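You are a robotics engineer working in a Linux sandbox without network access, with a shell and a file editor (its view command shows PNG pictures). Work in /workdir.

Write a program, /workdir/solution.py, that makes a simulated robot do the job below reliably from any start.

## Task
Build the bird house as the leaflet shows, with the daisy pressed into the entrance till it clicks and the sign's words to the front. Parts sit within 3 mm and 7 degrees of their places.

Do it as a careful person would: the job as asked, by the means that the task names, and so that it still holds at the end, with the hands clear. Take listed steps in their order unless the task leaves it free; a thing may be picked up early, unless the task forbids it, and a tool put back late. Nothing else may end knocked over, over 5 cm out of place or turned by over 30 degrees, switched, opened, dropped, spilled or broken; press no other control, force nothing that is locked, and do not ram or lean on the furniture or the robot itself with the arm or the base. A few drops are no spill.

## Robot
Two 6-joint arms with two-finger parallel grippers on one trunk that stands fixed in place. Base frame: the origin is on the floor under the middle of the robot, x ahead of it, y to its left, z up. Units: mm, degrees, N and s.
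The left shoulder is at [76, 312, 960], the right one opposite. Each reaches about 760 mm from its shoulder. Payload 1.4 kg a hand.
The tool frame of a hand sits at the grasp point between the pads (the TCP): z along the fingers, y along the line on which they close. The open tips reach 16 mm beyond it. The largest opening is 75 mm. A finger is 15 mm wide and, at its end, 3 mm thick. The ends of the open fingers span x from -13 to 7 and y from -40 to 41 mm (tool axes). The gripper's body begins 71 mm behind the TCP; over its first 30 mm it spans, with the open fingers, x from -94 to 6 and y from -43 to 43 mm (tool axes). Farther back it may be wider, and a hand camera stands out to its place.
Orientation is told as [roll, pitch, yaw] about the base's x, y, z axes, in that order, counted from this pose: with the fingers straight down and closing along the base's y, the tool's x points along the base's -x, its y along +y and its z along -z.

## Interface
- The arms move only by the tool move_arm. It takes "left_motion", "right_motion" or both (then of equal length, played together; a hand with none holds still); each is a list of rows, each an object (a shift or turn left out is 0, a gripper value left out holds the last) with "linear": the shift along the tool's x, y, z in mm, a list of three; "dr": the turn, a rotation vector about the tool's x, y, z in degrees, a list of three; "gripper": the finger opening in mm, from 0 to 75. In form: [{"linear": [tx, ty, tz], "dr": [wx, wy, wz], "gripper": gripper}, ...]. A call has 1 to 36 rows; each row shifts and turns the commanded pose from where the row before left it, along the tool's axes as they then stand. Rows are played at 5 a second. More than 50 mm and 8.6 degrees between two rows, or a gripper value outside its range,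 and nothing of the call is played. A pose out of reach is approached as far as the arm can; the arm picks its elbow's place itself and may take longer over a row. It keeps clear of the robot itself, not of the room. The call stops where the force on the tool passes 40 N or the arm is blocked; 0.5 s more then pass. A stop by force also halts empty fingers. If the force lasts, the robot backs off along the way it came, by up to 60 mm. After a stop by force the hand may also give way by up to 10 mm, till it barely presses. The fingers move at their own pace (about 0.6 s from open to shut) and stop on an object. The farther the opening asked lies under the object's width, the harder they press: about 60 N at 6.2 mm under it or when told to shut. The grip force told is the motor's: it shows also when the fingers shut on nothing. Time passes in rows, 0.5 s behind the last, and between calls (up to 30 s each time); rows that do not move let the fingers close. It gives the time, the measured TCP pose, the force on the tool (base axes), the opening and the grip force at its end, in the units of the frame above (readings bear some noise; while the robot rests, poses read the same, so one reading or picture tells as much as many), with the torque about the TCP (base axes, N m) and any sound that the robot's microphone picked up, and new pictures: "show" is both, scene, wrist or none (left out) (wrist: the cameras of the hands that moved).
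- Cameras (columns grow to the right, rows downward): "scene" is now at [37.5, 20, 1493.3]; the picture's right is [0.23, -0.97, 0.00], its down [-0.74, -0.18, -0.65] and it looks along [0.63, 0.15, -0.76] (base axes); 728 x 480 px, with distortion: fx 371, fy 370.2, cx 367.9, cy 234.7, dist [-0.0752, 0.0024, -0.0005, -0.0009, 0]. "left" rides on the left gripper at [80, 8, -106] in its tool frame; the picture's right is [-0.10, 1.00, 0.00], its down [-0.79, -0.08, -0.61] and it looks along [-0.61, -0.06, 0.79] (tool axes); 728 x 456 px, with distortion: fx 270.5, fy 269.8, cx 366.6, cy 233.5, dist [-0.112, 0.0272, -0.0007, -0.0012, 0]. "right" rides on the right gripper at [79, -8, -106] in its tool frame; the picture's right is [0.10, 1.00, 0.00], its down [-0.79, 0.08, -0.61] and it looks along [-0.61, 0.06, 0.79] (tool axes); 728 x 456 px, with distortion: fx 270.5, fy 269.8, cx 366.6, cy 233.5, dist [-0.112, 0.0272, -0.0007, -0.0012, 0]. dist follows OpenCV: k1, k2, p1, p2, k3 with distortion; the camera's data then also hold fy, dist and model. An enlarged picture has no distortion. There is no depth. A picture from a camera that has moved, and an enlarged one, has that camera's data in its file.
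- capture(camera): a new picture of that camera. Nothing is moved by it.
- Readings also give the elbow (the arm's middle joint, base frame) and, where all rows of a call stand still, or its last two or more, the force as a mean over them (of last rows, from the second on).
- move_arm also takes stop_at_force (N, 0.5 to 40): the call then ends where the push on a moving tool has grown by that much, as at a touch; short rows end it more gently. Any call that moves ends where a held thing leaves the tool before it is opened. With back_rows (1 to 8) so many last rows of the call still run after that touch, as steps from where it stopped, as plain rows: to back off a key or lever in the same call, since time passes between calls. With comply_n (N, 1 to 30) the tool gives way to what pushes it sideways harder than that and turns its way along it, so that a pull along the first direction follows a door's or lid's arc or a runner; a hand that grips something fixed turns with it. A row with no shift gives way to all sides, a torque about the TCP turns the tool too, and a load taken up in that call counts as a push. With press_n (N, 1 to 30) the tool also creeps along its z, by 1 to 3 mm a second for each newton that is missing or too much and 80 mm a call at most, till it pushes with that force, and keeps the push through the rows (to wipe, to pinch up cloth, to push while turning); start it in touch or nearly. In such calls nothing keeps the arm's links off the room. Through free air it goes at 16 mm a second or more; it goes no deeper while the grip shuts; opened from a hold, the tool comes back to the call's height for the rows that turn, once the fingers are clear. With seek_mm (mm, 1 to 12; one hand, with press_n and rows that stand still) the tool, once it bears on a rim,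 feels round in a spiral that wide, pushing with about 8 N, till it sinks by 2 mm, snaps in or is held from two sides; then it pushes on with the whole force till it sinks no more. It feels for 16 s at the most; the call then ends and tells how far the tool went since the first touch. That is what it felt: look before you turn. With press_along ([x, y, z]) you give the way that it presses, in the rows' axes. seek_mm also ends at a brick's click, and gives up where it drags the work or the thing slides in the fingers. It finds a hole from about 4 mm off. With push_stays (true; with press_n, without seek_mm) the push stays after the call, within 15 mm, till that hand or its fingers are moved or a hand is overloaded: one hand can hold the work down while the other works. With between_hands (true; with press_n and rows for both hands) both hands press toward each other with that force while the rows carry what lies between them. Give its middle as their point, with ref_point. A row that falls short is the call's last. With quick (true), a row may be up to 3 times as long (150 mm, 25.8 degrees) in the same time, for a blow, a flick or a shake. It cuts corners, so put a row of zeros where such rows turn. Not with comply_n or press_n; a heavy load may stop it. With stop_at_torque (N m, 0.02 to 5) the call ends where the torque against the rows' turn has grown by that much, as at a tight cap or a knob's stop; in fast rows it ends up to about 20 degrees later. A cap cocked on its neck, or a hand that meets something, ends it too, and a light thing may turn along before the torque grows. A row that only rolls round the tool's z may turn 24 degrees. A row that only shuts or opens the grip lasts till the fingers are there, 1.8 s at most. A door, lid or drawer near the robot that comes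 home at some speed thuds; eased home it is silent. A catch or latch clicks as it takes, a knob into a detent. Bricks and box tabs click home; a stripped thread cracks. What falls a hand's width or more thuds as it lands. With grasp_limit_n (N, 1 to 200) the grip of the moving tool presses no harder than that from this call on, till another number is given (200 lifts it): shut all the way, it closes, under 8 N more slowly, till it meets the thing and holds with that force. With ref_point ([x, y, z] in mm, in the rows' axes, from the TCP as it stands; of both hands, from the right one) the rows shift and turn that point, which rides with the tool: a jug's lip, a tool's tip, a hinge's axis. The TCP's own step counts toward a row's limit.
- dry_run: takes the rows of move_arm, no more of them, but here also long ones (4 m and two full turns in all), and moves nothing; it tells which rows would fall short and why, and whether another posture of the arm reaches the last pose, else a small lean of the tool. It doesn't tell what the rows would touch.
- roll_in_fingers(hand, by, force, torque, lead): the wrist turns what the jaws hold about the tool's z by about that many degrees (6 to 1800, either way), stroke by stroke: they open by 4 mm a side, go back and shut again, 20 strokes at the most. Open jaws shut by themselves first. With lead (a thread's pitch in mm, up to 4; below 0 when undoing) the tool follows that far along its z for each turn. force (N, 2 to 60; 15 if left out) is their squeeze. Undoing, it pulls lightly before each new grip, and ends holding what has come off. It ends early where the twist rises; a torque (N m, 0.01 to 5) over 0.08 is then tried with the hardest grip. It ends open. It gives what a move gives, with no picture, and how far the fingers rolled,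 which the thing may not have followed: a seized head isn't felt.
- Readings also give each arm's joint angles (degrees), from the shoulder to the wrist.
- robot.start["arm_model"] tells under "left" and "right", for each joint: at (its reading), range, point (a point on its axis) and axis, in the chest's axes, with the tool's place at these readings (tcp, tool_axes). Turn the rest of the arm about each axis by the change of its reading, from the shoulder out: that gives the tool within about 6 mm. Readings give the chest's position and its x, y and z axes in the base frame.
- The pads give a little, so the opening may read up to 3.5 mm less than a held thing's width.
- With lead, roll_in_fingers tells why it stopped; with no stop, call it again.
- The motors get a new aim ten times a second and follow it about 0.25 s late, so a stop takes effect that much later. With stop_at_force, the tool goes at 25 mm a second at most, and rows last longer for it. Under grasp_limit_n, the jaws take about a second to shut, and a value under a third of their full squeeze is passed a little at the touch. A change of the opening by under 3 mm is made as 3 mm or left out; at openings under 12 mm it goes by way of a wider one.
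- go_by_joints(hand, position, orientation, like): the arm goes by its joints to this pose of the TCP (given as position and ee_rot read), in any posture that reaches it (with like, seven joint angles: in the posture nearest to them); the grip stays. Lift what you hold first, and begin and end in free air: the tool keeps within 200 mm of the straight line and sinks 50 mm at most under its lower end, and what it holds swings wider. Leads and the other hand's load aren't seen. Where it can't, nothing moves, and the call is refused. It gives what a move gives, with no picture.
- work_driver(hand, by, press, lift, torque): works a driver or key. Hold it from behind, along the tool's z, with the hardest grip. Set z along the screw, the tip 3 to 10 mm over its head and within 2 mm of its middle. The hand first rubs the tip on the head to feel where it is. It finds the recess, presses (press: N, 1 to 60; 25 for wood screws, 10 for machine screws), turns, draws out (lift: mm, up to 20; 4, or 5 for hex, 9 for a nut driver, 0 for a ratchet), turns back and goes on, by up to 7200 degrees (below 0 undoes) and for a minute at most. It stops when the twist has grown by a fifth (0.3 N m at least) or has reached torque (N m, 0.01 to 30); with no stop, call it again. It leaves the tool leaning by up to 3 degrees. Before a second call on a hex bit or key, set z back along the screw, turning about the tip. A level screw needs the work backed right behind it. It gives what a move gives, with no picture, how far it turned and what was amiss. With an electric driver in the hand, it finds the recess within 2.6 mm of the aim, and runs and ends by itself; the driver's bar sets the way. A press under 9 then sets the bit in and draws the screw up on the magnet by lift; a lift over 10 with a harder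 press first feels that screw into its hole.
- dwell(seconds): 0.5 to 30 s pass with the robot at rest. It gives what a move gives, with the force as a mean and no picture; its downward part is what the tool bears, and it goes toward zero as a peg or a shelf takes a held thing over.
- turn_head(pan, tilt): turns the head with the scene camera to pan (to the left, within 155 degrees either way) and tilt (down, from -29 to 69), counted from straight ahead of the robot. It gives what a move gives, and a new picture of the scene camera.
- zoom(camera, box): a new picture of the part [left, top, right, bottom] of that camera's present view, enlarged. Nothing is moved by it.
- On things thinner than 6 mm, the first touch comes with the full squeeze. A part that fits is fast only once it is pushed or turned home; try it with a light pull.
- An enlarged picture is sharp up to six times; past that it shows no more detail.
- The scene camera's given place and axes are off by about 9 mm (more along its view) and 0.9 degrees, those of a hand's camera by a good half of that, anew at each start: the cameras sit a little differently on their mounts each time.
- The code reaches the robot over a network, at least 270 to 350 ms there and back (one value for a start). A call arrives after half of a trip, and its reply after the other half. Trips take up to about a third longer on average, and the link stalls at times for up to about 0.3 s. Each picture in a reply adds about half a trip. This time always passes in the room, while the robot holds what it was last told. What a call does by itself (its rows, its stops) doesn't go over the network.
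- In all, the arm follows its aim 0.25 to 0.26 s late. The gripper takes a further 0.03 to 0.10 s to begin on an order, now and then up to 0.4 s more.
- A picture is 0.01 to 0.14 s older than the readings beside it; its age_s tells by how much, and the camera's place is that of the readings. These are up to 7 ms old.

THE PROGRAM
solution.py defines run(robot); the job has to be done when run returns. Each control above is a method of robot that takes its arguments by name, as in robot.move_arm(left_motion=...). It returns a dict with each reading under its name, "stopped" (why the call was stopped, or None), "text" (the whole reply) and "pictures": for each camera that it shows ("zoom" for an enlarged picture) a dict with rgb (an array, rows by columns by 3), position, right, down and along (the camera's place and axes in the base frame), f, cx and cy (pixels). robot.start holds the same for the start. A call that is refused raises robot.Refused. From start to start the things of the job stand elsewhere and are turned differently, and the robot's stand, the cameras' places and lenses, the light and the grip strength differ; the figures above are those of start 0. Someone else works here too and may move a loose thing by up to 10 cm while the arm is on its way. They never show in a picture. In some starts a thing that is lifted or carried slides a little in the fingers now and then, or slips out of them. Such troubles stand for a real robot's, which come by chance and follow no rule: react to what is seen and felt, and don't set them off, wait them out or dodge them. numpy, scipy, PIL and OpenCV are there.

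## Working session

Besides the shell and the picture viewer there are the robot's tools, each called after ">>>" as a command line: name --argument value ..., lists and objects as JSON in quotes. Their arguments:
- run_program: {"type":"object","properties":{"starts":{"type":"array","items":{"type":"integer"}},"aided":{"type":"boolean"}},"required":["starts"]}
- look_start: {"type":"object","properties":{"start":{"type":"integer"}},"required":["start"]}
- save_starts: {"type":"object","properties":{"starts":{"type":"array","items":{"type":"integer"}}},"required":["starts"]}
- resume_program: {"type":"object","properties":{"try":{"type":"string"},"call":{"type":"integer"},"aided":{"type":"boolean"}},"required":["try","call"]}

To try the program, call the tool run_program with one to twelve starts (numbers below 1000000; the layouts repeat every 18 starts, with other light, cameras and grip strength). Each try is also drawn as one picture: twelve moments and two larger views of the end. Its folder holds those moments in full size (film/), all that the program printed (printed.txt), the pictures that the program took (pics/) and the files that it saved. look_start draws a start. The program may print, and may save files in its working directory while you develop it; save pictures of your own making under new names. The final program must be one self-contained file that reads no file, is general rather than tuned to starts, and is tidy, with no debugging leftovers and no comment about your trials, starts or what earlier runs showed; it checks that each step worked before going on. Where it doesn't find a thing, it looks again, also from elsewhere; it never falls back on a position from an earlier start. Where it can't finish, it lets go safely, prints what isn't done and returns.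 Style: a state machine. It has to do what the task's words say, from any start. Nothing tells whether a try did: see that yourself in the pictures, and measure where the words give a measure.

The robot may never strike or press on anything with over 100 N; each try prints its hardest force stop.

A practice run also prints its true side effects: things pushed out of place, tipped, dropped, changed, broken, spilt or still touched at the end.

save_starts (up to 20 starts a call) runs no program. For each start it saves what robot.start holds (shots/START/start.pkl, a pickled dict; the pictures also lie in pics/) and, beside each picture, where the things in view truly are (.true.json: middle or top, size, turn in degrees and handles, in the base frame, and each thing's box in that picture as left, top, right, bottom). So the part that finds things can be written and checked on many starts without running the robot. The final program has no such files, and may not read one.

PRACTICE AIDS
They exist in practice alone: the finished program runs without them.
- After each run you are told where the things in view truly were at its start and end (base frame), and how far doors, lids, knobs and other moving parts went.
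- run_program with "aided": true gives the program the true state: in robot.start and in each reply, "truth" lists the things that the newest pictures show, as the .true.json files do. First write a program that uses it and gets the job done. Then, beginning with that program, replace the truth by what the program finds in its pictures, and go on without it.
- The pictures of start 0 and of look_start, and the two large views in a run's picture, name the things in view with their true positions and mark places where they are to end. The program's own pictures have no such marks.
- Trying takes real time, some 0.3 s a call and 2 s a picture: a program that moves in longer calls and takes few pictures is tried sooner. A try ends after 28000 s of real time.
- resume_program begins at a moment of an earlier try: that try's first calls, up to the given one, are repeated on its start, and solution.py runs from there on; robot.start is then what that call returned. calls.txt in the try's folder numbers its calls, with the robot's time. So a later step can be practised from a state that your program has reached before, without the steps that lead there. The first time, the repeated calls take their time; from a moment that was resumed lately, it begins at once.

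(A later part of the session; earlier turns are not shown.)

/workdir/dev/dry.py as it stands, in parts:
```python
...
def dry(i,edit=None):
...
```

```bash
        self.go(*[shift(0, 0, -2) @ plate @ grip for plate in path[1:]], speed=10, lag=self.idle, stop_at_force=20)
        for last in (False, True):
            guess = self.pose @ inv(grip)
            seen = locate([self.view()], PLATE, guess, (6, 6, 2, 1, 1, 6), flat_span(14, 1, 14, 1.5),
                          self.in_view("plate", plate=guess))
            if seen.support < SURE:
                self.ease()
                break
            plate = self.scene.bases["plate"] = standing(*seen.pose[:2, 3], PLATE_TOP, yaw_of(seen.pose))
            further = path[-1] @ inv(plate) @ self.pose
            if last or (np.abs(offset(plate, path[-1])) < (4, 4, 9, 9, 9, 2.5)).all() or self.solve([further])[1][0] < 2:
                upright = seen.pose @ inv(path[0]) @ way.part @ grasp.hand
                self.go(upright, speed=6, lag=self.idle)
                self.settle(upright, 1.5)
                self.idle = self.lag
                break
            self.go(further, speed=6, lag=self.lag)
        self.let_go(grasp, way._replace(back=backs(self.pose)[1]))
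E
cat > src/h_job.py <<'E'


# ---------------------------------------------------------------- the job

PATIENCE = 10


class Job:
    """The state machine: each state is a method that gives the next one."""

    def __init__(self, robot):
        self.link = Link(robot)
        self.scene = Scene(self.link)
        self.hands = [Hand(self.link, name, self.scene) for name in ("left", "right")]
        for hand, other in zip(self.hands, self.hands[::-1]):
            hand.other = other
        self.unready = list(self.hands)
        self.part = self.plan = self.steadying = self.base = None
        self.setbacks, self.fewest_open = 0, len(STEPS)

    def run(self, state):
        while state:
            try:
                state = state()
            except Trouble as trouble:
                print(f"Setback: {trouble}.")
                self.setbacks += 1
                state = self.recover if self.setbacks < PATIENCE else self.give_up

    def survey(self):
        for hand in self.hands:
            hand.park()
        self.scene.survey()
        return self.take_bearings if self.unready else self.choose

    def take_bearings(self):
        self.unready[0].take_bearings()
        self.unready.pop(0).park()
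        return self.take_bearings if self.unready else self.survey

    def choose(self):
        """Picks the next step of the leaflet, the part for it and the way to get it there."""
        scene, steps = self.scene, self.scene.open_steps()
        if not steps:
            return self.finish
        if len(steps) < self.fewest_open:
            self.setbacks, self.fewest_open = 0, len(steps)
        kind, held = STEPS[steps[0]].kind, [hand.part for hand in self.hands if hand.part]
        astray = (np.abs(offset(scene.home(), scene.bases["plate"])) > (12, 12, 9, 9, 9, 6)).any()
        can_shove = astray and not held and len(steps) < len(STEPS)
        if can_shove and steps[0] <= 4:
            return self.turn_plate
        goal = scene.slot(steps[0])
        if len(steps) == len(STEPS):
            goal = min(map(scene.slot, (2, 3)), key=lambda place: norm(place.pose[:3, 3] - self.hands[0].shoulder))
        parts = held or sorted((part for part in scene.standing() if part.kind is kind and part.step is None),
                               key=lambda part: norm(part.pose[:3, 3] - scene.bases["plate"][:3, 3]))
        if not parts:
            raise Trouble(f"no {kind.name} is to be seen")
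        for planner in (self.plan_direct, self.plan_by_socket, self.plan_by_rest):
            for self.part in parts:
                self.plan = planner(self.part, goal) if self.part.kind is kind else None
                if self.plan:
                    return self.steady if held else self.pick
            if can_shove:
                return self.turn_plate
        raise Trouble(f"the {kind.name} cannot be brought to its place")

    def plan_direct(self, part, goal):
        hands = sorted(self.hands, key=lambda hand: norm(hand.shoulder - part.pose[:3, 3]))
        if part.kind is not A_DAISY:
            return direct_plan(hands, part, goal, hands[0].room(part))
        gable = self.scene.built(goal.guides[0])
        for hand in hands:
            helper = hand.other
            found = ways(helper, gable.kind, STEADYING, self.scene.pose_of(gable), Z, helper.room(gable), PICK_PLAY)
            for grasp in sorted(found, key=lambda grasp: grasp.cost + found[grasp].cost)[:3]:
                balls = arm_balls(helper, helper.solve([found[grasp].part @ grasp.hand])[0], hand_balls(12))[0]
                if plan := direct_plan([hand], part, goal, Room(self.scene.obstacles(part), balls)):
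                    self.steadying = gable, grasp, found[grasp]
                    return plan
        return None

    def plan_by_socket(self, part, goal):
        return detour_plan(self.hands, part, goal, self.scene.sockets(part, goal), self.hands[0].room(part))

    def plan_by_rest(self, part, goal):
        stops = self.scene.sockets(part, goal) + self.scene.rests(part)
        return detour_plan(self.hands, part, goal, stops, self.hands[0].room(part))

    @property
    def two_handed(self):
        return self.part.kind is A_DAISY and self.plan.goal.step is not None

    def turn_plate(self):
        scene = self.scene
        strokes = [(stroke, hand, handle) for handle in map(scene.built, range(8)) if handle
                   for hand in self.hands if (stroke := hand.stroke(handle, scene.home()))]
        if not strokes:
            raise Trouble("the plate cannot be turned")
        stroke, hand, handle = min(strokes, key=lambda option: option[0][0])
        hand.shove(handle, *stroke[1:])
        return self.survey

    def pick(self):
        self.plan.arm.take(self.part, self.plan)
        return self.steady

    def steady(self):
        """The other hand takes hold of the gable into which the daisy is pressed."""
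        if self.two_handed:
            self.plan.arm.other.grasp(*self.steadying)
        return self.carry

    def carry(self):
        self.base = self.plan.arm.carry(self.plan)
        return self.insert

    def insert(self):
        hand = self.plan.arm
        if not self.plan.goal.sink:
            hand.lay_down(self.plan, self.base)
        elif self.two_handed:
            hand.press_home(hand.enter(self.plan, self.base))
        else:
            hand.push_home(hand.enter(self.plan, self.base))
        return self.release

    def release(self):
        self.plan.arm.let_go(self.plan.grasp, self.plan.place)
        if self.two_handed:
            self.plan.arm.other.let_go(*self.steadying[1:])
        return self.check

    def check(self):
        part, goal = self.part, self.plan.goal
        seat, right = self.plan.arm.sight_seat(part, self.plan)
        part.pose, part.out = self.scene.bases[goal.base] @ seat, goal.out
        if goal.step is not None:
            if not right:
                raise Trouble(f"the {part.kind.name} does not sit right")
            part.step, part.seat = goal.step, seat
        return self.survey

    def recover(self):
        for hand in sorted(self.hands, key=lambda hand: not hand.part):
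            hand.back_off()
        return self.survey

    def finish(self):
        print("The bird house is built.")

    def give_up(self):
        print("Not done:", ", ".join(STEPS[step].kind.name for step in self.scene.open_steps()))


def run(robot):
    job = Job(robot)
    job.run(job.survey)
E
sed -i 's/^import itertools$/import itertools\nimport re/' src/a_geometry.py
python - <<'E'
p='/workdir/dev/probe.py';s=open(p).read()
s=s.replace("n={s.count:.0f}","n={s.shown:.0f}").replace("s.place and s.place.step","s.plan and s.plan.goal.step")
a=s.index("_sp=Hand.sight_place");b=s.index("def run(robot):")
s=s[:a]+'''_sp=Hand.sight_place
def _sight_place(s,plan,base):
    b,g=_sp(s,plan,base);P=s.pose@s.hold;k=s.part.kind
    note('  mouth',(apply(inv(g)@P,k.mouth)-k.mouth-(0,0,plan.goal.sink)).round(1).tolist(),'rot',rotvec(inv(g)@P).round(1),'lag',offset(s.read,s.aim).round(1)[:3]);return b,g
Hand.sight_place=_sight_place
_ld=Hand.lead
def _lead(s,goal,*c):
    _ld(s,goal,*c)
    if c[-1]<0: note('  lead',round(c[-1],1),'->',offset(goal,s.pose@s.hold).round(1))
Hand.lead=_lead
_ph=Hand.push_home
def _push(s,goal,*a):
    try: _ph(s,goal,*a)
    finally: note('  push_home',offset(goal,s.pose@s.hold).round(1))
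Hand.push_home=_push
_ss=Hand.sight_seat
def _seat(s,part,plan):
    r=_ss(s,part,plan);note('  seat',r[1],offset(nearest_twin(part.kind,plan.goal.slot,r[0]),r[0]).round(1));return r
Hand.sight_seat=_seat
_print=print
def print(*a,**k):
    _print(*a,**k)
    if a and str(a[0]).startswith('Setback'): note(*a);_print('   at call',SPY._n)
'''+s[b:]
open(p,'w').write(s)
p='/workdir/dev/dry.py';s=open(p).read()
s=s.replace("Hand.push_home=lambda s,goal,lag:s.go(goal@inv(s.hold))","Hand.push_home=Hand.press_home=lambda s,goal:s.go(goal@inv(s.hold))")
open(p,'w').write(s)
E
./mk.sh; time bash dry.sh $(seq 0 17) 2>&1 | sed 's/pos:[LR]20.[0-9]*//g; s/  */ /g' | sort -n
```

```text
Still running in the background as job /tmp/bash_jobs.1000/b070c2ebda6a (pid 4485).
```

```bash
cd /workdir; cat /tmp/bash_jobs.1000/b070c2ebda6a/rc 2>/dev/null; ps aux | grep -c "dry.py"; echo ---; head -c 5000 /tmp/a0; echo; echo ----; head -c 5000 /tmp/a1; wc -l src/*.py; cat dry.sh; cat mk.sh
```

```text
3
---
1 56s calls=225 rows=2106 built=10 pos:L20/20 pos:R20/30(turn>-90) pos:L20/20 pos:L20/30 pos:L20/30 sid:L4/30 sid:L4/30 pla:L71/30 ent:L4/30 dai:R30/-20 ent:L4/70 NOWAY@park Setback: the right arm finds no clear way. sig:R48/50 fen:R5/40 fen:L64/40 NOWAY@grasp Setback: the left arm finds no clear way. fen:L64/40 NOWAY@grasp Setback: the left arm finds no clear way. fen:L64/40 NOWAY@grasp Setback: the left arm finds no clear way. fen:L64/40 NOWAY@grasp Setback: the left arm finds no clear way. fen:L64/40 NOWAY@grasp Setback: the left arm finds no clear way. fen:L64/40 NOWAY@grasp Setback: the left arm finds no clear way. fen:L64/40 NOWAY@grasp Setback: the left arm finds no clear way. fen:L64/40 NOWAY@grasp Setback: the left arm finds no clear way. fen:L64/40 NOWAY@grasp Setback: the left arm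 finds no clear way. fen:L64/40 NOWAY@grasp Setback: the left arm finds no clear way.
3 127s calls=206 rows=1973 built=10 pos:L20/10 pos:R20/30(turn>-90) pos:L20/30 pos:L20/20 pos:L20/20 sid:L4/30 sid:L4/30 pla:L71/30 ent:L4/30 dai:R30/-20 ent:L4/70 sig:R6/10 Setback: the fence cannot be brought to its place. Setback: the fence cannot be brought to its place. Setback: the fence cannot be brought to its place. Setback: the fence cannot be brought to its place. Setback: the fence cannot be brought to its place. Setback: the fence cannot be brought to its place. Setback: the fence cannot be brought to its place. Setback: the fence cannot be brought to its place. Setback: the fence cannot be brought to its place. Setback: the fence cannot be brought to its place.
5 23s calls=263 rows=2428 built=14 pos:L20/20 pos:L20/20 pos:L20/30 pos:L20/30 sid:L4/20 sid:L4/30 pla:L71/30 ent:L71/30 dai:R30/-20 ent:L4/70 sig:L6/60 fen:R64/-20 fen:R5/40 roo:R14/50 bir:R53/50 The bird house is built.
7 151s calls=312 rows=2992 built=14 pos:L20/30 pos:R20/30(turn>-90) pos:R20/30(turn>-90) pos:R20/40 pos:L20/30 pos:L20/30 sid:L4/40 sid:L4/30 pla:L71/50 ent:L71/40 dai:R30/-20 ent:L4/70 NOWAY@carry Setback: the right arm finds no clear way. ent:L4/70 NOWAY@park Setback: the right arm finds no clear way. sig:R6/10 fen:R64/40 NOWAY@park Setback: the right arm finds no clear way. fen:R5/40 roo:R14/30 bir:R53/40 bir:R14/40 The bird house is built.
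9 24s calls=273 rows=2577 built=14 pos:L20/30 pos:R20/30(turn>-90) pos:L20/30 pos:L20/30 pos:L20/30 sid:L4/30 sid:L4/30 pla:L71/40 ent:L71/30 dai:R30/-20 ent:L4/70 sig:R6/10 fen:R64/40 fen:R5/30 roo:R14/30 bir:R14/40 The bird house is built.
11 126s calls=279 rows=2704 built=13 pos:L20/40 pos:R20/40(turn>-149) pos:R20/30(turn>-90) pos:R20/30(turn>-90) pos:L20/40 pos:L20/30 pos:L20/30 sid:L4/40 sid:L4/30 pla:L71/50 ent:L71/40 dai:R30/-10 ent:L4/70 sig:R48/50 fen:R64/40 fen:R64/40 roo:R14/40 Setback: the bird cannot be brought to its place. Setback: the bird cannot be brought to its place. Setback: the bird cannot be brought to its place. Setback: the bird cannot be brought to its place. Setback: the bird cannot be brought to its place. Setback: the bird cannot be brought to its place. Setback: the bird cannot be brought to its place. Setback: the bird cannot be brought to its place. Setback: the bird cannot be brought to its place. Setback: the bird cannot be brought to its place.
13 114s calls=207 rows=2041 built=10 pos:L20/20 pos:R20/30(turn>-90) pos:R20/30 pos:L20/30 pos:L20/20 sid:R4/30 sid:L4/30 pla:L71/50 ent:L4/30 dai:R30/-20 ent:L4/70 sig:R6/0 Setback: the fence cannot be brought to its place. Setback: the fence cannot be brought to its place. Setback: the fence cannot be brought to its place. Setback: the fence cannot be brought to its place. Setback: the fence cannot be brought to its place. Setback: the fence cannot be brought to its place. Setback: the fence cannot be brought to its place. Setback: the fence cannot be brought to its place. Setback: the fence cannot be brought to its place. Setback: the fence cannot be brought to its place.

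----
0 27s calls=277 rows=2527 built=14 pos:L20/20 pos:L20/30(turn>-90) pos:L20/30 pos:L20/30 pos:L20/30 sid:L4/30 sid:L4/30 pla:L71/30 ent:L71/30 dai:R30/-20 ent:L4/70 NOWAY@park Setback: the right arm finds no clear way. sig:R48/50 fen:R64/40 NOWAY@park Setback: the right arm finds no clear way. fen:R5/40 roo:R14/40 bir:R53/40 The bird house is built.
2 132s calls=267 rows=2402 built=13 pos:L20/30 pos:L20/30(turn>-90) pos:L20/30(turn>-90) pos:L20/30 pos:L20/30 pos:L20/30 sid:L4/30 sid:L4/30 pla:L71/40 ent:L71/30 dai:R30/-10 ent:L4/70 sig:R48/50 fen:L64/40 fen:R5/40 roo:R14/50 Setback: the bird cannot be brought to its place. Setback: the bird cannot be brought to its place. Setback: the bird cannot be brought to its place. Setback: the bird cannot be brought to its place. Setback: the bird cannot be brought to its place. Setback: the bird cannot be brought to its place. Setback: the bird cannot be brought to its place. Setback: the bird cannot be brought to its place. Setback: the bird cannot be brought to its place. Setback: the bird cannot be brought to its place.
4 32s calls=293 rows=2687 built=14 pos:L20/20 pos:L20/30(turn>-90) pos:L20/30 pos:L20/30 pos:L20/30 sid:L4/30 sid:L4/30 pla:L71/40 ent:L4/30 dai:R30/-20 ent:L4/70 NOWAY@park Setback: the right arm finds no clear way. sig:R6/10 fen:R5/40 fen:R64/40 NOWAY@park Setback: the right arm finds no clear way. fen:R5/30 roo:R14/30 bir:R53/40 The bird house is built.
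  265 src/a_geometry.py
  223 src/b_vision.py
  180 src/c_parts.py
  274 src/d_arm.py
  213 src/e_plan.py
  317 src/f_scene.py
  400 src/g_hand.py
  159 src/h_job.py
 2031 total
cd /workdir; export OMP_NUM_THREADS=1
a=();b=();n=0;for i in "$@"; do if ((n++%2)); then a+=($i); else b+=($i); fi; done
python dev/dry.py ${a[@]} > /tmp/a0 2>&1 & python dev/dry.py ${b[@]} > /tmp/a1 2>&1; wait; cat /tmp/a0 /tmp/a1
#!/bin/bash
# dev build: [-r run call] [experiment files]   (-r embeds the job's state at that call, for resume_program)
cd /workdir; : > /tmp/resume.py
if [ "$1" = -r ]; then python - $2 $3 > /tmp/resume.py <<'P'
import sys,pickle,base64
S=pickle.load(open(f'runs/{sys.argv[1]}/states.pkl','rb'))[0];k=[k for k in S if k[0]==int(sys.argv[2])][0]
print(f'CALL0={k[0]}\nRESUME=({k[1]!r},{base64.b64encode(S[k])!r})');print(k,file=sys.stderr)
P
shift 3; fi
cat src/*.py dev/probe.py /tmp/resume.py "$@" dev/spy.py > solution.py; python -m py_compile solution.py
```

```bash
cd /workdir; cat src/a_geometry.py src/b_vision.py
```

```text
import collections
import copy
import dataclasses
import functools
import itertools
import re

import cv2
import numpy as np
from scipy.spatial import ConvexHull
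from scipy.spatial.transform import Rotation

X, Y, Z = np.eye(3)


class Trouble(Exception):
    """Something is not as it should be; the job goes on from a new look at the table."""


# ---------------------------------------------------------------- poses (4 x 4 matrices, mm and degrees)

def frame(rotation=None, place=(0, 0, 0)):
    T = np.eye(4)
    if rotation is not None:
        T[:3, :3] = rotation
    T[:3, 3] = place
    return T


def shift(*v):
    return frame(None, np.ravel(v))


def turn(vector):
    """The pose that turns by a rotation vector."""
    return frame(cv2.Rodrigues(np.radians(np.asarray(vector, float)))[0])


def standing(x, y, z, yaw):
    return shift(x, y, z) @ turn(Z * yaw)


def inv(T):
    return frame(T[:3, :3].T, -T[:3, :3].T @ T[:3, 3])


def apply(T, points):
    return np.asarray(points, float) @ T[:3, :3].T + T[:3, 3]


def rotvec(T):
    return Rotation.from_matrix(T[:3, :3]).as_rotvec(degrees=True)


def yaw_of(T):
    return np.degrees(np.arctan2(T[1, 0], T[0, 0]))


def wrap(angle, period=360):
    return (angle + period / 2) % period - period / 2


def norm(v):
    return np.linalg.norm(v, axis=-1)


def unit(v):
    return v / np.maximum(norm(v), 1e-9)[..., None]


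def nudge(six):
    """The pose of a small shift (first three) and turn (last three)."""
    return shift(six[:3]) @ turn(six[3:])


def offset(A, B):
    """The shift and turn from A to B, in A's axes."""
    D = inv(A) @ B
    return np.r_[D[:3, 3], rotvec(D)]


def between(A, B, share):
    return A @ nudge(offset(A, B) * share)


def about(point, T):
    """The motion T, done about a point."""
    return shift(point) @ T @ shift(-np.asarray(point, float))


DOWN = frame(np.diag([-1.0, 1.0, -1.0]))


def tool_pose(place, yaw=0.0, tilt=0.0):
    """The fingers point down, tilted about their closing line toward the heading yaw."""
    return standing(*place, yaw) @ turn(-Y * tilt) @ DOWN


# ---------------------------------------------------------------- shapes

def rectangle(w, h, x=0.0, y=0.0):
    return np.array([(-1, -1), (1, -1), (1, 1), (-1, 1)]) * (w / 2, h / 2) + (x, y)


def oval(w, h, x=0.0, y=0.0, corners=32):
    a = np.arange(corners) * 2 * np.pi / corners
    return np.c_[np.cos(a) * w / 2 + x, np.sin(a) * h / 2 + y]


def ring(outer, inner):
    a, b = oval(outer, outer), oval(inner, inner)
    return np.r_[a, a[:1], b[:1], b[::-1]]


class Solid:
    def moved(self, pose):
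        other = copy.copy(self)
        other.pose, other.back = pose @ self.pose, self.back @ inv(pose)
        return other


class Ovoid(Solid):
    """An ellipsoid, given by its three lengths."""

    def __init__(self, size, pose):
        self.half, self.pose, self.back = np.array(size) / 2, pose, inv(pose)

    def edges(self):
        """The edges of a fine net over it, as for a prism."""
        hull = ConvexHull(spiral(150) * self.half)
        rows = np.array([(*hull.points[np.delete(corners, k)], hull.equations[face, :3], hull.equations[other, :3])
                         for face, corners in enumerate(hull.simplices)
                         for k, other in enumerate(hull.neighbors[face]) if other > face]) @ self.pose[:3, :3].T
        rows[:, :2] += self.pose[:3, 3]
        return rows

    def depth(self, points):
        return (norm(apply(self.back, points) / self.half) - 0.96) * self.half.min()

    def hides(self, eye, points):
        eye = apply(self.back, eye) / self.half
        ray = apply(self.back, points) / self.half - eye
        nearest = (-(ray @ eye) / (ray * ray).sum(1)).clip(0, 1)
        return norm(eye + ray * nearest[:, None]) < 0.93


def spiral(count):
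    """Points spread evenly over the unit sphere."""
    z, angle = np.linspace(-1, 1, count), np.arange(count) * np.pi * (3 - np.sqrt(5))
    return np.c_[np.sqrt(1 - z * z) * np.cos(angle), np.sqrt(1 - z * z) * np.sin(angle), z]


class Prism(Solid):
    """An outline (anticlockwise) drawn out along the z of its own pose; one with no depth is a flat mark."""

    def __init__(self, outline, low, high, pose=None):
        self.outline, self.low, self.high = np.asarray(outline, float), low, high
        self.pose = np.eye(4) if pose is None else pose
        self.back = inv(self.pose)

    def edges(self):
        """Rows of start, end and the normals of the two faces that meet there."""
        a = self.outline
        b = np.roll(a, -1, 0)
        n = len(a)
        out = np.c_[unit((b - a)[:, ::-1] * (1, -1)), np.zeros(n)]
        up = np.tile(Z, (n, 1))
        a0, b0, a1, b1 = (np.c_[p, np.full(n, z)] for z in (self.low, self.high) for p in (a, b))
        rows = [(a1, b1, up, up)] if self.low == self.high else [
            (a1, b1, up, out), (a0, b0, -up, out), (a0, a1, out, np.roll(out, 1, 0))]
        rows = np.concatenate([np.stack(r, 1) for r in rows]) @ self.pose[:3, :3].T
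        rows[:, :2] += self.pose[:3, 3]
        return rows

    def depth(self, points):
        """Roughly the distance of points from the surface, below 0 inside."""
        p = apply(self.back, points)
        a = self.outline
        e = np.roll(a, -1, 0) - a
        d = p[:, None, :2] - a
        t = np.clip((d * e).sum(2) / (e * e).sum(1), 0, 1)
        side = norm(d - t[..., None] * e).min(1) * np.where(self.holds(p[:, :2]), -1, 1)
        end = np.maximum(self.low - p[:, 2], p[:, 2] - self.high)
        return np.hypot(np.maximum(side, 0), np.maximum(end, 0)) + np.minimum(np.maximum(side, end), 0)

    def holds(self, p):
        a, b = self.outline, np.roll(self.outline, -1, 0)
        spans = (a[:, 1] > p[:, 1:]) != (b[:, 1] > p[:, 1:])
        slope = (b[:, 0] - a[:, 0]) / (b[:, 1] - a[:, 1] + 1e-12)
        return (spans & (p[:, :1] < a[:, 0] + (p[:, 1:] - a[:, 1]) * slope)).sum(1) % 2 == 1

    def hides(self, eye, points):
        """Which points it hides from the eye."""
        eye, p = apply(self.back, eye), apply(self.back, points)
        ray = p - eye
        dz = np.where(np.abs(ray[:, 2]) < 1e-9, 1e-9, ray[:, 2])
        t = np.sort(np.c_[(self.low - eye[2]) / dz, (self.high - eye[2]) / dz], 1).clip(0, 1)
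        near, far = (eye[:2] + ray[:, :2] * t[:, k:k + 1] for k in (0, 1))
        a = self.outline
        hit = (t[:, 1] > t[:, 0]) & (np.maximum(near, far) > a.min(0)).all(1)
        hit &= (np.minimum(near, far) < a.max(0)).all(1)
        if hit.any():
            near, way = near[hit], (far - near)[hit]
            e = np.roll(a, -1, 0) - a
            d = a - near[:, None]
            cross = way[:, :1] * e[:, 1] - way[:, 1:] * e[:, 0] + 1e-12
            s = (d[..., 0] * e[:, 1] - d[..., 1] * e[:, 0]) / cross
            u = (d[..., 0] * way[:, 1:] - d[..., 1] * way[:, :1]) / cross
            hit[hit] = ((s >= 0) & (s <= 1) & (u >= 0) & (u <= 1)).any(1) | self.holds(near)
        return hit


def block(w, d, low, high, x=0.0, y=0.0):
    return Prism(rectangle(w, d, x, y), low, high)


UPRIGHT = turn(X * 90)


def slab(outline, thick, y=0.0):
    """An outline in x and z, with its thickness along y."""
    return Prism(outline, -y - thick / 2, -y + thick / 2, UPRIGHT)


def mark(outline, height, pose=None):
    return Prism(outline, height, height, pose)


class Shape:
    """A rigid thing: solid prisms and flat marks, with points spread along all its edges."""

    def __init__(self, solids, marks=(), spacing=3.0):
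        self.solids = list(solids)
        rows = np.concatenate([p.edges() for p in self.solids + list(marks)])
        lengths = norm(rows[:, 1] - rows[:, 0])
        bend = (rows[:, 2] * rows[:, 3]).sum(1)
        rounded = (bend > 0.75) & (bend < 0.999999)
        counts = np.maximum(np.where((lengths > 3.5) & (spacing < 4), 3, 1), np.round(lengths / spacing)).astype(int)
        edge = np.repeat(np.arange(len(rows)), counts)
        share = np.concatenate([(np.arange(n) + 0.5) / n for n in counts])
        a, b, n1, n2 = rows[edge].transpose(1, 0, 2)
        points = a + (b - a) * share[:, None]
        keep = np.ones(len(points), bool)
        for solid in self.solids:
            keep &= solid.depth(points + 0.05 * (n1 + n2)) > 0
        self.points, self.along = points[keep], unit(b - a)[keep]
        self.normals = np.stack([n1, n2], 1)[keep]
        self.share = (np.minimum(lengths / spacing, 1.5 * np.sqrt(lengths / spacing)) / counts)[edge][keep]
        self.rounded = rounded[edge][keep]
        self.middle = (self.points.min(0) + self.points.max(0)) / 2
        self.radius = norm(self.points - self.middle).max()

    def hides(self, pose, eye, points):
        back = inv(pose)
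        eye, points = apply(back, eye), apply(back, points)
        hidden = np.zeros(len(points), bool)
        ray = unit(points - eye)
        near = norm(np.cross(ray, self.middle - eye)) < self.radius + 1
        if near.any():
            hidden[near] = np.any([solid.hides(eye, points[near]) for solid in self.solids], 0)
        return hidden

    def distance(self, pose, points):
        points = apply(inv(pose), points)
        return np.min([solid.depth(points) for solid in self.solids], 0)


# ---------------------------------------------------------------- pictures and fitting shapes to them

# Turns the logarithms of red, green and blue into brightness and two colour contrasts, alike in any light.
TONES = np.float32([(1 / 3, 1 / 3, 1 / 3), (-2, 2, 0), (0.6, 0.6, -1.2)]).T


class View:
    """One picture with its camera."""

    def __init__(self, picture):
        self.rgb = np.asarray(picture["rgb"])
        self.height, self.width = self.rgb.shape[:2]
        axes = np.array([picture["right"], picture["down"], picture["along"]]).T
        self.pose = frame(Rotation.from_matrix(axes).as_matrix(), picture["position"])
        self.focal = np.array([picture["f"], picture.get("fy", picture["f"])])
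        self.centre = np.array([picture["cx"], picture["cy"]])
        self.dist = np.array(picture.get("dist", [0.0] * 5), float)
        self.layers = {}

    def pixels(self, points):
        """Where points, given in the camera's axes, show."""
        depth = np.maximum(points[..., 2], 1.0)
        x, y = (points[..., 0] / depth).clip(-2.5, 2.5), (points[..., 1] / depth).clip(-2.5, 2.5)
        k1, k2, p1, p2, k3 = self.dist
        r2 = x * x + y * y
        gain = 1 + r2 * (k1 + r2 * (k2 + r2 * k3))
        u = x * gain + 2 * p1 * x * y + p2 * (r2 + 2 * x * x)
        v = y * gain + 2 * p2 * x * y + p1 * (r2 + 2 * y * y)
        return np.stack([u, v], -1) * self.focal + self.centre

    def project(self, points):
        return self.pixels(apply(inv(self.pose), points))

    def rays(self, pixels):
        """The lines of sight through pixels, in the base frame."""
        p = (np.asarray(pixels, float).reshape(-1, 1, 2) - self.centre) / self.focal
        p = cv2.undistortPoints(p, np.eye(3), self.dist)[:, 0]
        return unit(np.c_[p, np.ones(len(p))]) @ self.pose[:3, :3].T

    def on_level(self, pixels, z):
        rays, eye = self.rays(pixels), self.pose[:3, 3]
        return eye + rays * ((z - eye[2]) / rays[:, 2])[:, None]

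    def inside(self, pixels, margin=3):
        return ((pixels > margin) & (pixels < (self.width - 1 - margin, self.height - 1 - margin))).all(-1)

    def soft(self, blur):
        if blur not in self.layers:
            self.layers[blur] = cv2.GaussianBlur(self.rgb.astype(np.float32), (0, 0), blur) + 25
        return self.layers[blur]

    def sample(self, image, pixels):
        shape = pixels.shape[:-1]
        flat = pixels.reshape(-1, 2).astype(np.float32)
        flat = np.pad(flat, ((0, -len(flat) % 512), (0, 0))).reshape(-1, 512, 2)
        values = cv2.remap(image, flat, None, cv2.INTER_LINEAR, borderMode=cv2.BORDER_REPLICATE)
        return values.reshape(-1, *image.shape[2:])[:int(np.prod(shape))].reshape(*shape, *image.shape[2:])


class Outline:
    """The edge points of a shape that a view shows, with the way in which they move in it."""

    def __init__(self, view, shape, pose, cover=(), only=None):
        self.view = view
        local = inv(view.pose) @ pose
        eye = inv(local)[:3, 3]
        sight = unit(eye - shape.points)
        facing = (shape.normals * sight[:, None]).sum(2)
        keep = (facing.max(1) > 0.02) & ~(shape.rounded & (facing.min(1) > 0))
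        keep &= norm(np.cross(sight, shape.along)) > 0.15
        seen = apply(local, shape.points)
        keep &= view.inside(view.pixels(seen)) & (seen[:, 2] > 20)
        if only is not None:
            keep &= only(shape.points)
        index = np.flatnonzero(keep)
        lifted = shape.points[index] + 0.12 * shape.normals[index].sum(1) + 0.3 * sight[index]
        shown = ~shape.hides(np.eye(4), eye, lifted)
        lifted = apply(pose, lifted)
        for other, other_pose in cover:
            shown &= ~other.hides(other_pose, view.pose[:3, 3], lifted)
        index = index[shown]
        self.index, self.points, self.share = index, shape.points[index], shape.share[index]
        self.along = shape.along[index]
        self.place(pose)

    def place(self, pose):
        local = inv(self.view.pose) @ pose
        self.pixels = self.view.pixels(apply(local, self.points))
        self.tangent = unit(self.view.pixels(apply(local, self.points + 0.2 * self.along)) - self.pixels)
        self.normal = self.tangent[:, ::-1] * (1, -1)
        self.local = local

    def moves(self, pose):
        """How far each point moves across its edge when the shape goes to another pose."""
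        pixels = self.view.pixels(apply(inv(self.view.pose) @ pose, self.points))
        return ((pixels - self.pixels) * self.normal).sum(1)

    def profile(self, reach, blur, step=1.0):
        """The strength of an edge at each distance across each point."""
        steps = np.arange(-round(reach / step) - 1, round(reach / step) + 2) * step
        across = self.pixels[:, None] + steps[:, None] * self.normal[:, None]
        image = self.view.soft(blur)
        rgb = sum(self.view.sample(image, across + k * blur * self.tangent[:, None]) for k in (-2, 0, 2)) / 3
        level = rgb.mean(1, keepdims=True) if reach < 16 else rgb[:, 1:-1]
        strength = norm((rgb[:, 2:] - rgb[:, :-2]) / level @ TONES) / (2 * step) * np.hypot(blur, 0.9) * 2.5
        return steps[1:-1], strength * self.view.inside(across[:, 1:-1], 1)

    def match(self, reach, blur):
        """For each point the distance to the likeliest edge, and how clear that edge is (0 to 1)."""
        step = max(0.5, blur / 2)
        steps, strength = self.profile(reach + step, blur, step)
        left, mid, right = strength[:, :-2], strength[:, 1:-1], strength[:, 2:]
        clear = mid ** 2 / (mid ** 2 + FAINT_EDGE ** 2)
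        merit = ((mid >= left) & (mid > right)) * clear * mid ** 0.25 * np.exp(-(steps[1:-1] / reach) ** 2)
        rows, best = np.arange(len(mid)), merit.argmax(1)
        left, mid, right = left[rows, best], mid[rows, best], right[rows, best]
        fine = (0.5 * (left - right) / np.minimum(left - 2 * mid + right, -1e-9)).clip(-1, 1)
        return steps[1:-1][best] + fine * step, clear[rows, best] * (merit[rows, best] > 0)


FAINT_EDGE = 0.07


class Fit:
    """Fits unknowns so that shapes meet the edges in pictures.

    Each item is (view, shape, a function from the unknowns to the shape's pose, what may cover it, which points
    count). The spread tells how far each unknown may lie from zero.
    """

    def __init__(self, items, spread):
        self.items = [tuple(item) + ((), None)[len(item) - 3:] for item in items]
        self.spread = np.array(spread, float)
        self.value = np.zeros(len(self.spread))
        self.support, self.shown, self.merit = 0.0, 0.0, -1.0

    def outlines(self):
        found = [(Outline(view, shape, pose(self.value), cover, only), pose)
                 for view, shape, pose, cover, only in self.items]
        return [(outline, pose) for outline, pose in found if len(outline.points)]

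    def slopes(self, outlines):
        steps = np.diag(np.minimum(self.spread, 1.0) * 0.02)
        return np.concatenate([np.array([outline.moves(pose(self.value + step)) / step.sum() for step in steps]).T
                               for outline, pose in outlines])

    def search(self, trials, blur):
        """Goes to that one of many changes of the unknowns at which most edges are met."""
        outlines = self.outlines()
        if not outlines:
            return self
        pick = slice(None, None, 1 + sum(len(o.points) for o, _ in outlines) // 500)
        moves = np.float32(self.slopes(outlines)[pick]) @ np.float32(trials).T / (blur / 2)
        reach = min(int(np.abs(moves).max()) + 1, 300)
        strength = np.concatenate([o.profile(reach * blur / 2, blur, blur / 2)[1] for o, _ in outlines])[pick]
        share = np.concatenate([o.share for o, _ in outlines])[pick]
        clear = strength / (strength + 3 * FAINT_EDGE)
        clear = (clear - cv2.blur(clear, (21, 1))) * share[:, None]
        columns = (moves + reach + 0.5).astype(int).clip(0, 2 * reach)
        merit = np.take_along_axis(clear, columns, 1).sum(0) / share.sum()
        merit -= 0.002 * (((self.value + trials) / self.spread) ** 2).sum(1)
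        self.value, self.merit = self.value + trials[merit.argmax()], merit.max()
        return self

    def refine(self, reaches=(8, 5, 3, 2, 2)):
        for reach in reaches:
            outlines = self.outlines()
            if not outlines:
                self.support, self.shown = 0.0, 0.0
                return self
            blur = 0.8 if reach < 4 else 1.4 if reach < 10 else 2.4
            gap, clear = np.concatenate([o.match(reach, blur) for o, _ in outlines], 1)
            share = np.concatenate([o.share for o, _ in outlines])
            slopes = self.slopes(outlines)
            change = np.zeros(len(self.value))
            for scale in reach * np.array([1.0, 0.6, 0.4, 0.3, 0.3]):
                rest = gap - slopes @ change
                weight = share * clear / (1 + (rest / scale) ** 2) ** 2 / (2 * scale) ** 2
                normal = slopes.T @ (slopes * weight[:, None]) + np.diag(self.spread ** -2)
                change = np.linalg.solve(normal, slopes.T @ (weight * gap) - self.value / self.spread ** 2)
            self.value = self.value + change
            met = share * clear * (np.abs(gap - slopes @ change) < 1.0)
            self.support, self.shown = met.sum() / max(share.sum(), 20), share.sum()
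        return self


def grid(*axes):
    """All combinations of values; each axis is (half its range, its step), or None for zero alone."""
    ranges = [[0.0] if axis is None else np.arange(-round(axis[0] / axis[1]), round(axis[0] / axis[1]) + 1) * axis[1]
              for axis in axes]
    return np.stack(np.meshgrid(*ranges, indexing="ij"), -1).reshape(-1, len(axes))


Sighting = collections.namedtuple("Sighting", "pose support shown")


def locate(views, shape, guesses, spread, span=None, cover=(), axes=None):
    """Fits a shape near a guessed pose, or near the best of several.

    It shifts and turns in the given axes, or else about its middle. The span is the grid that is searched in the
    first view; further views add detail.
    """
    def begin(guess):
        pivot = shift(apply(guess, shape.middle)) if axes is None else axes
        local = inv(pivot) @ guess
        fit = Fit([(views[0], shape, lambda v: pivot @ nudge(v) @ local, cover)], spread)
        return fit.search(trials, 2.0) if span else fit

    def finish(fit):
        fit.refine((10, 7, 5, 3, 2) if span else (5, 3, 2))
        fit.items = [(view, *fit.items[0][1:]) for view in views]
        fit.refine((5, 3, 2, 2) if len(views) > 1 else (2,))
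        return Sighting(fit.items[0][2](fit.value), fit.support, fit.shown)

    trials = grid(*span) if span else None
    fits = sorted(map(begin, np.reshape(guesses, (-1, 4, 4))), key=lambda fit: -fit.merit)
    return max(map(finish, fits[:4]), key=lambda seen: seen.support)


def flat_span(reach, step, swing, turn_step):
    return (reach, step), (reach, step), None, None, None, (swing, turn_step)
```

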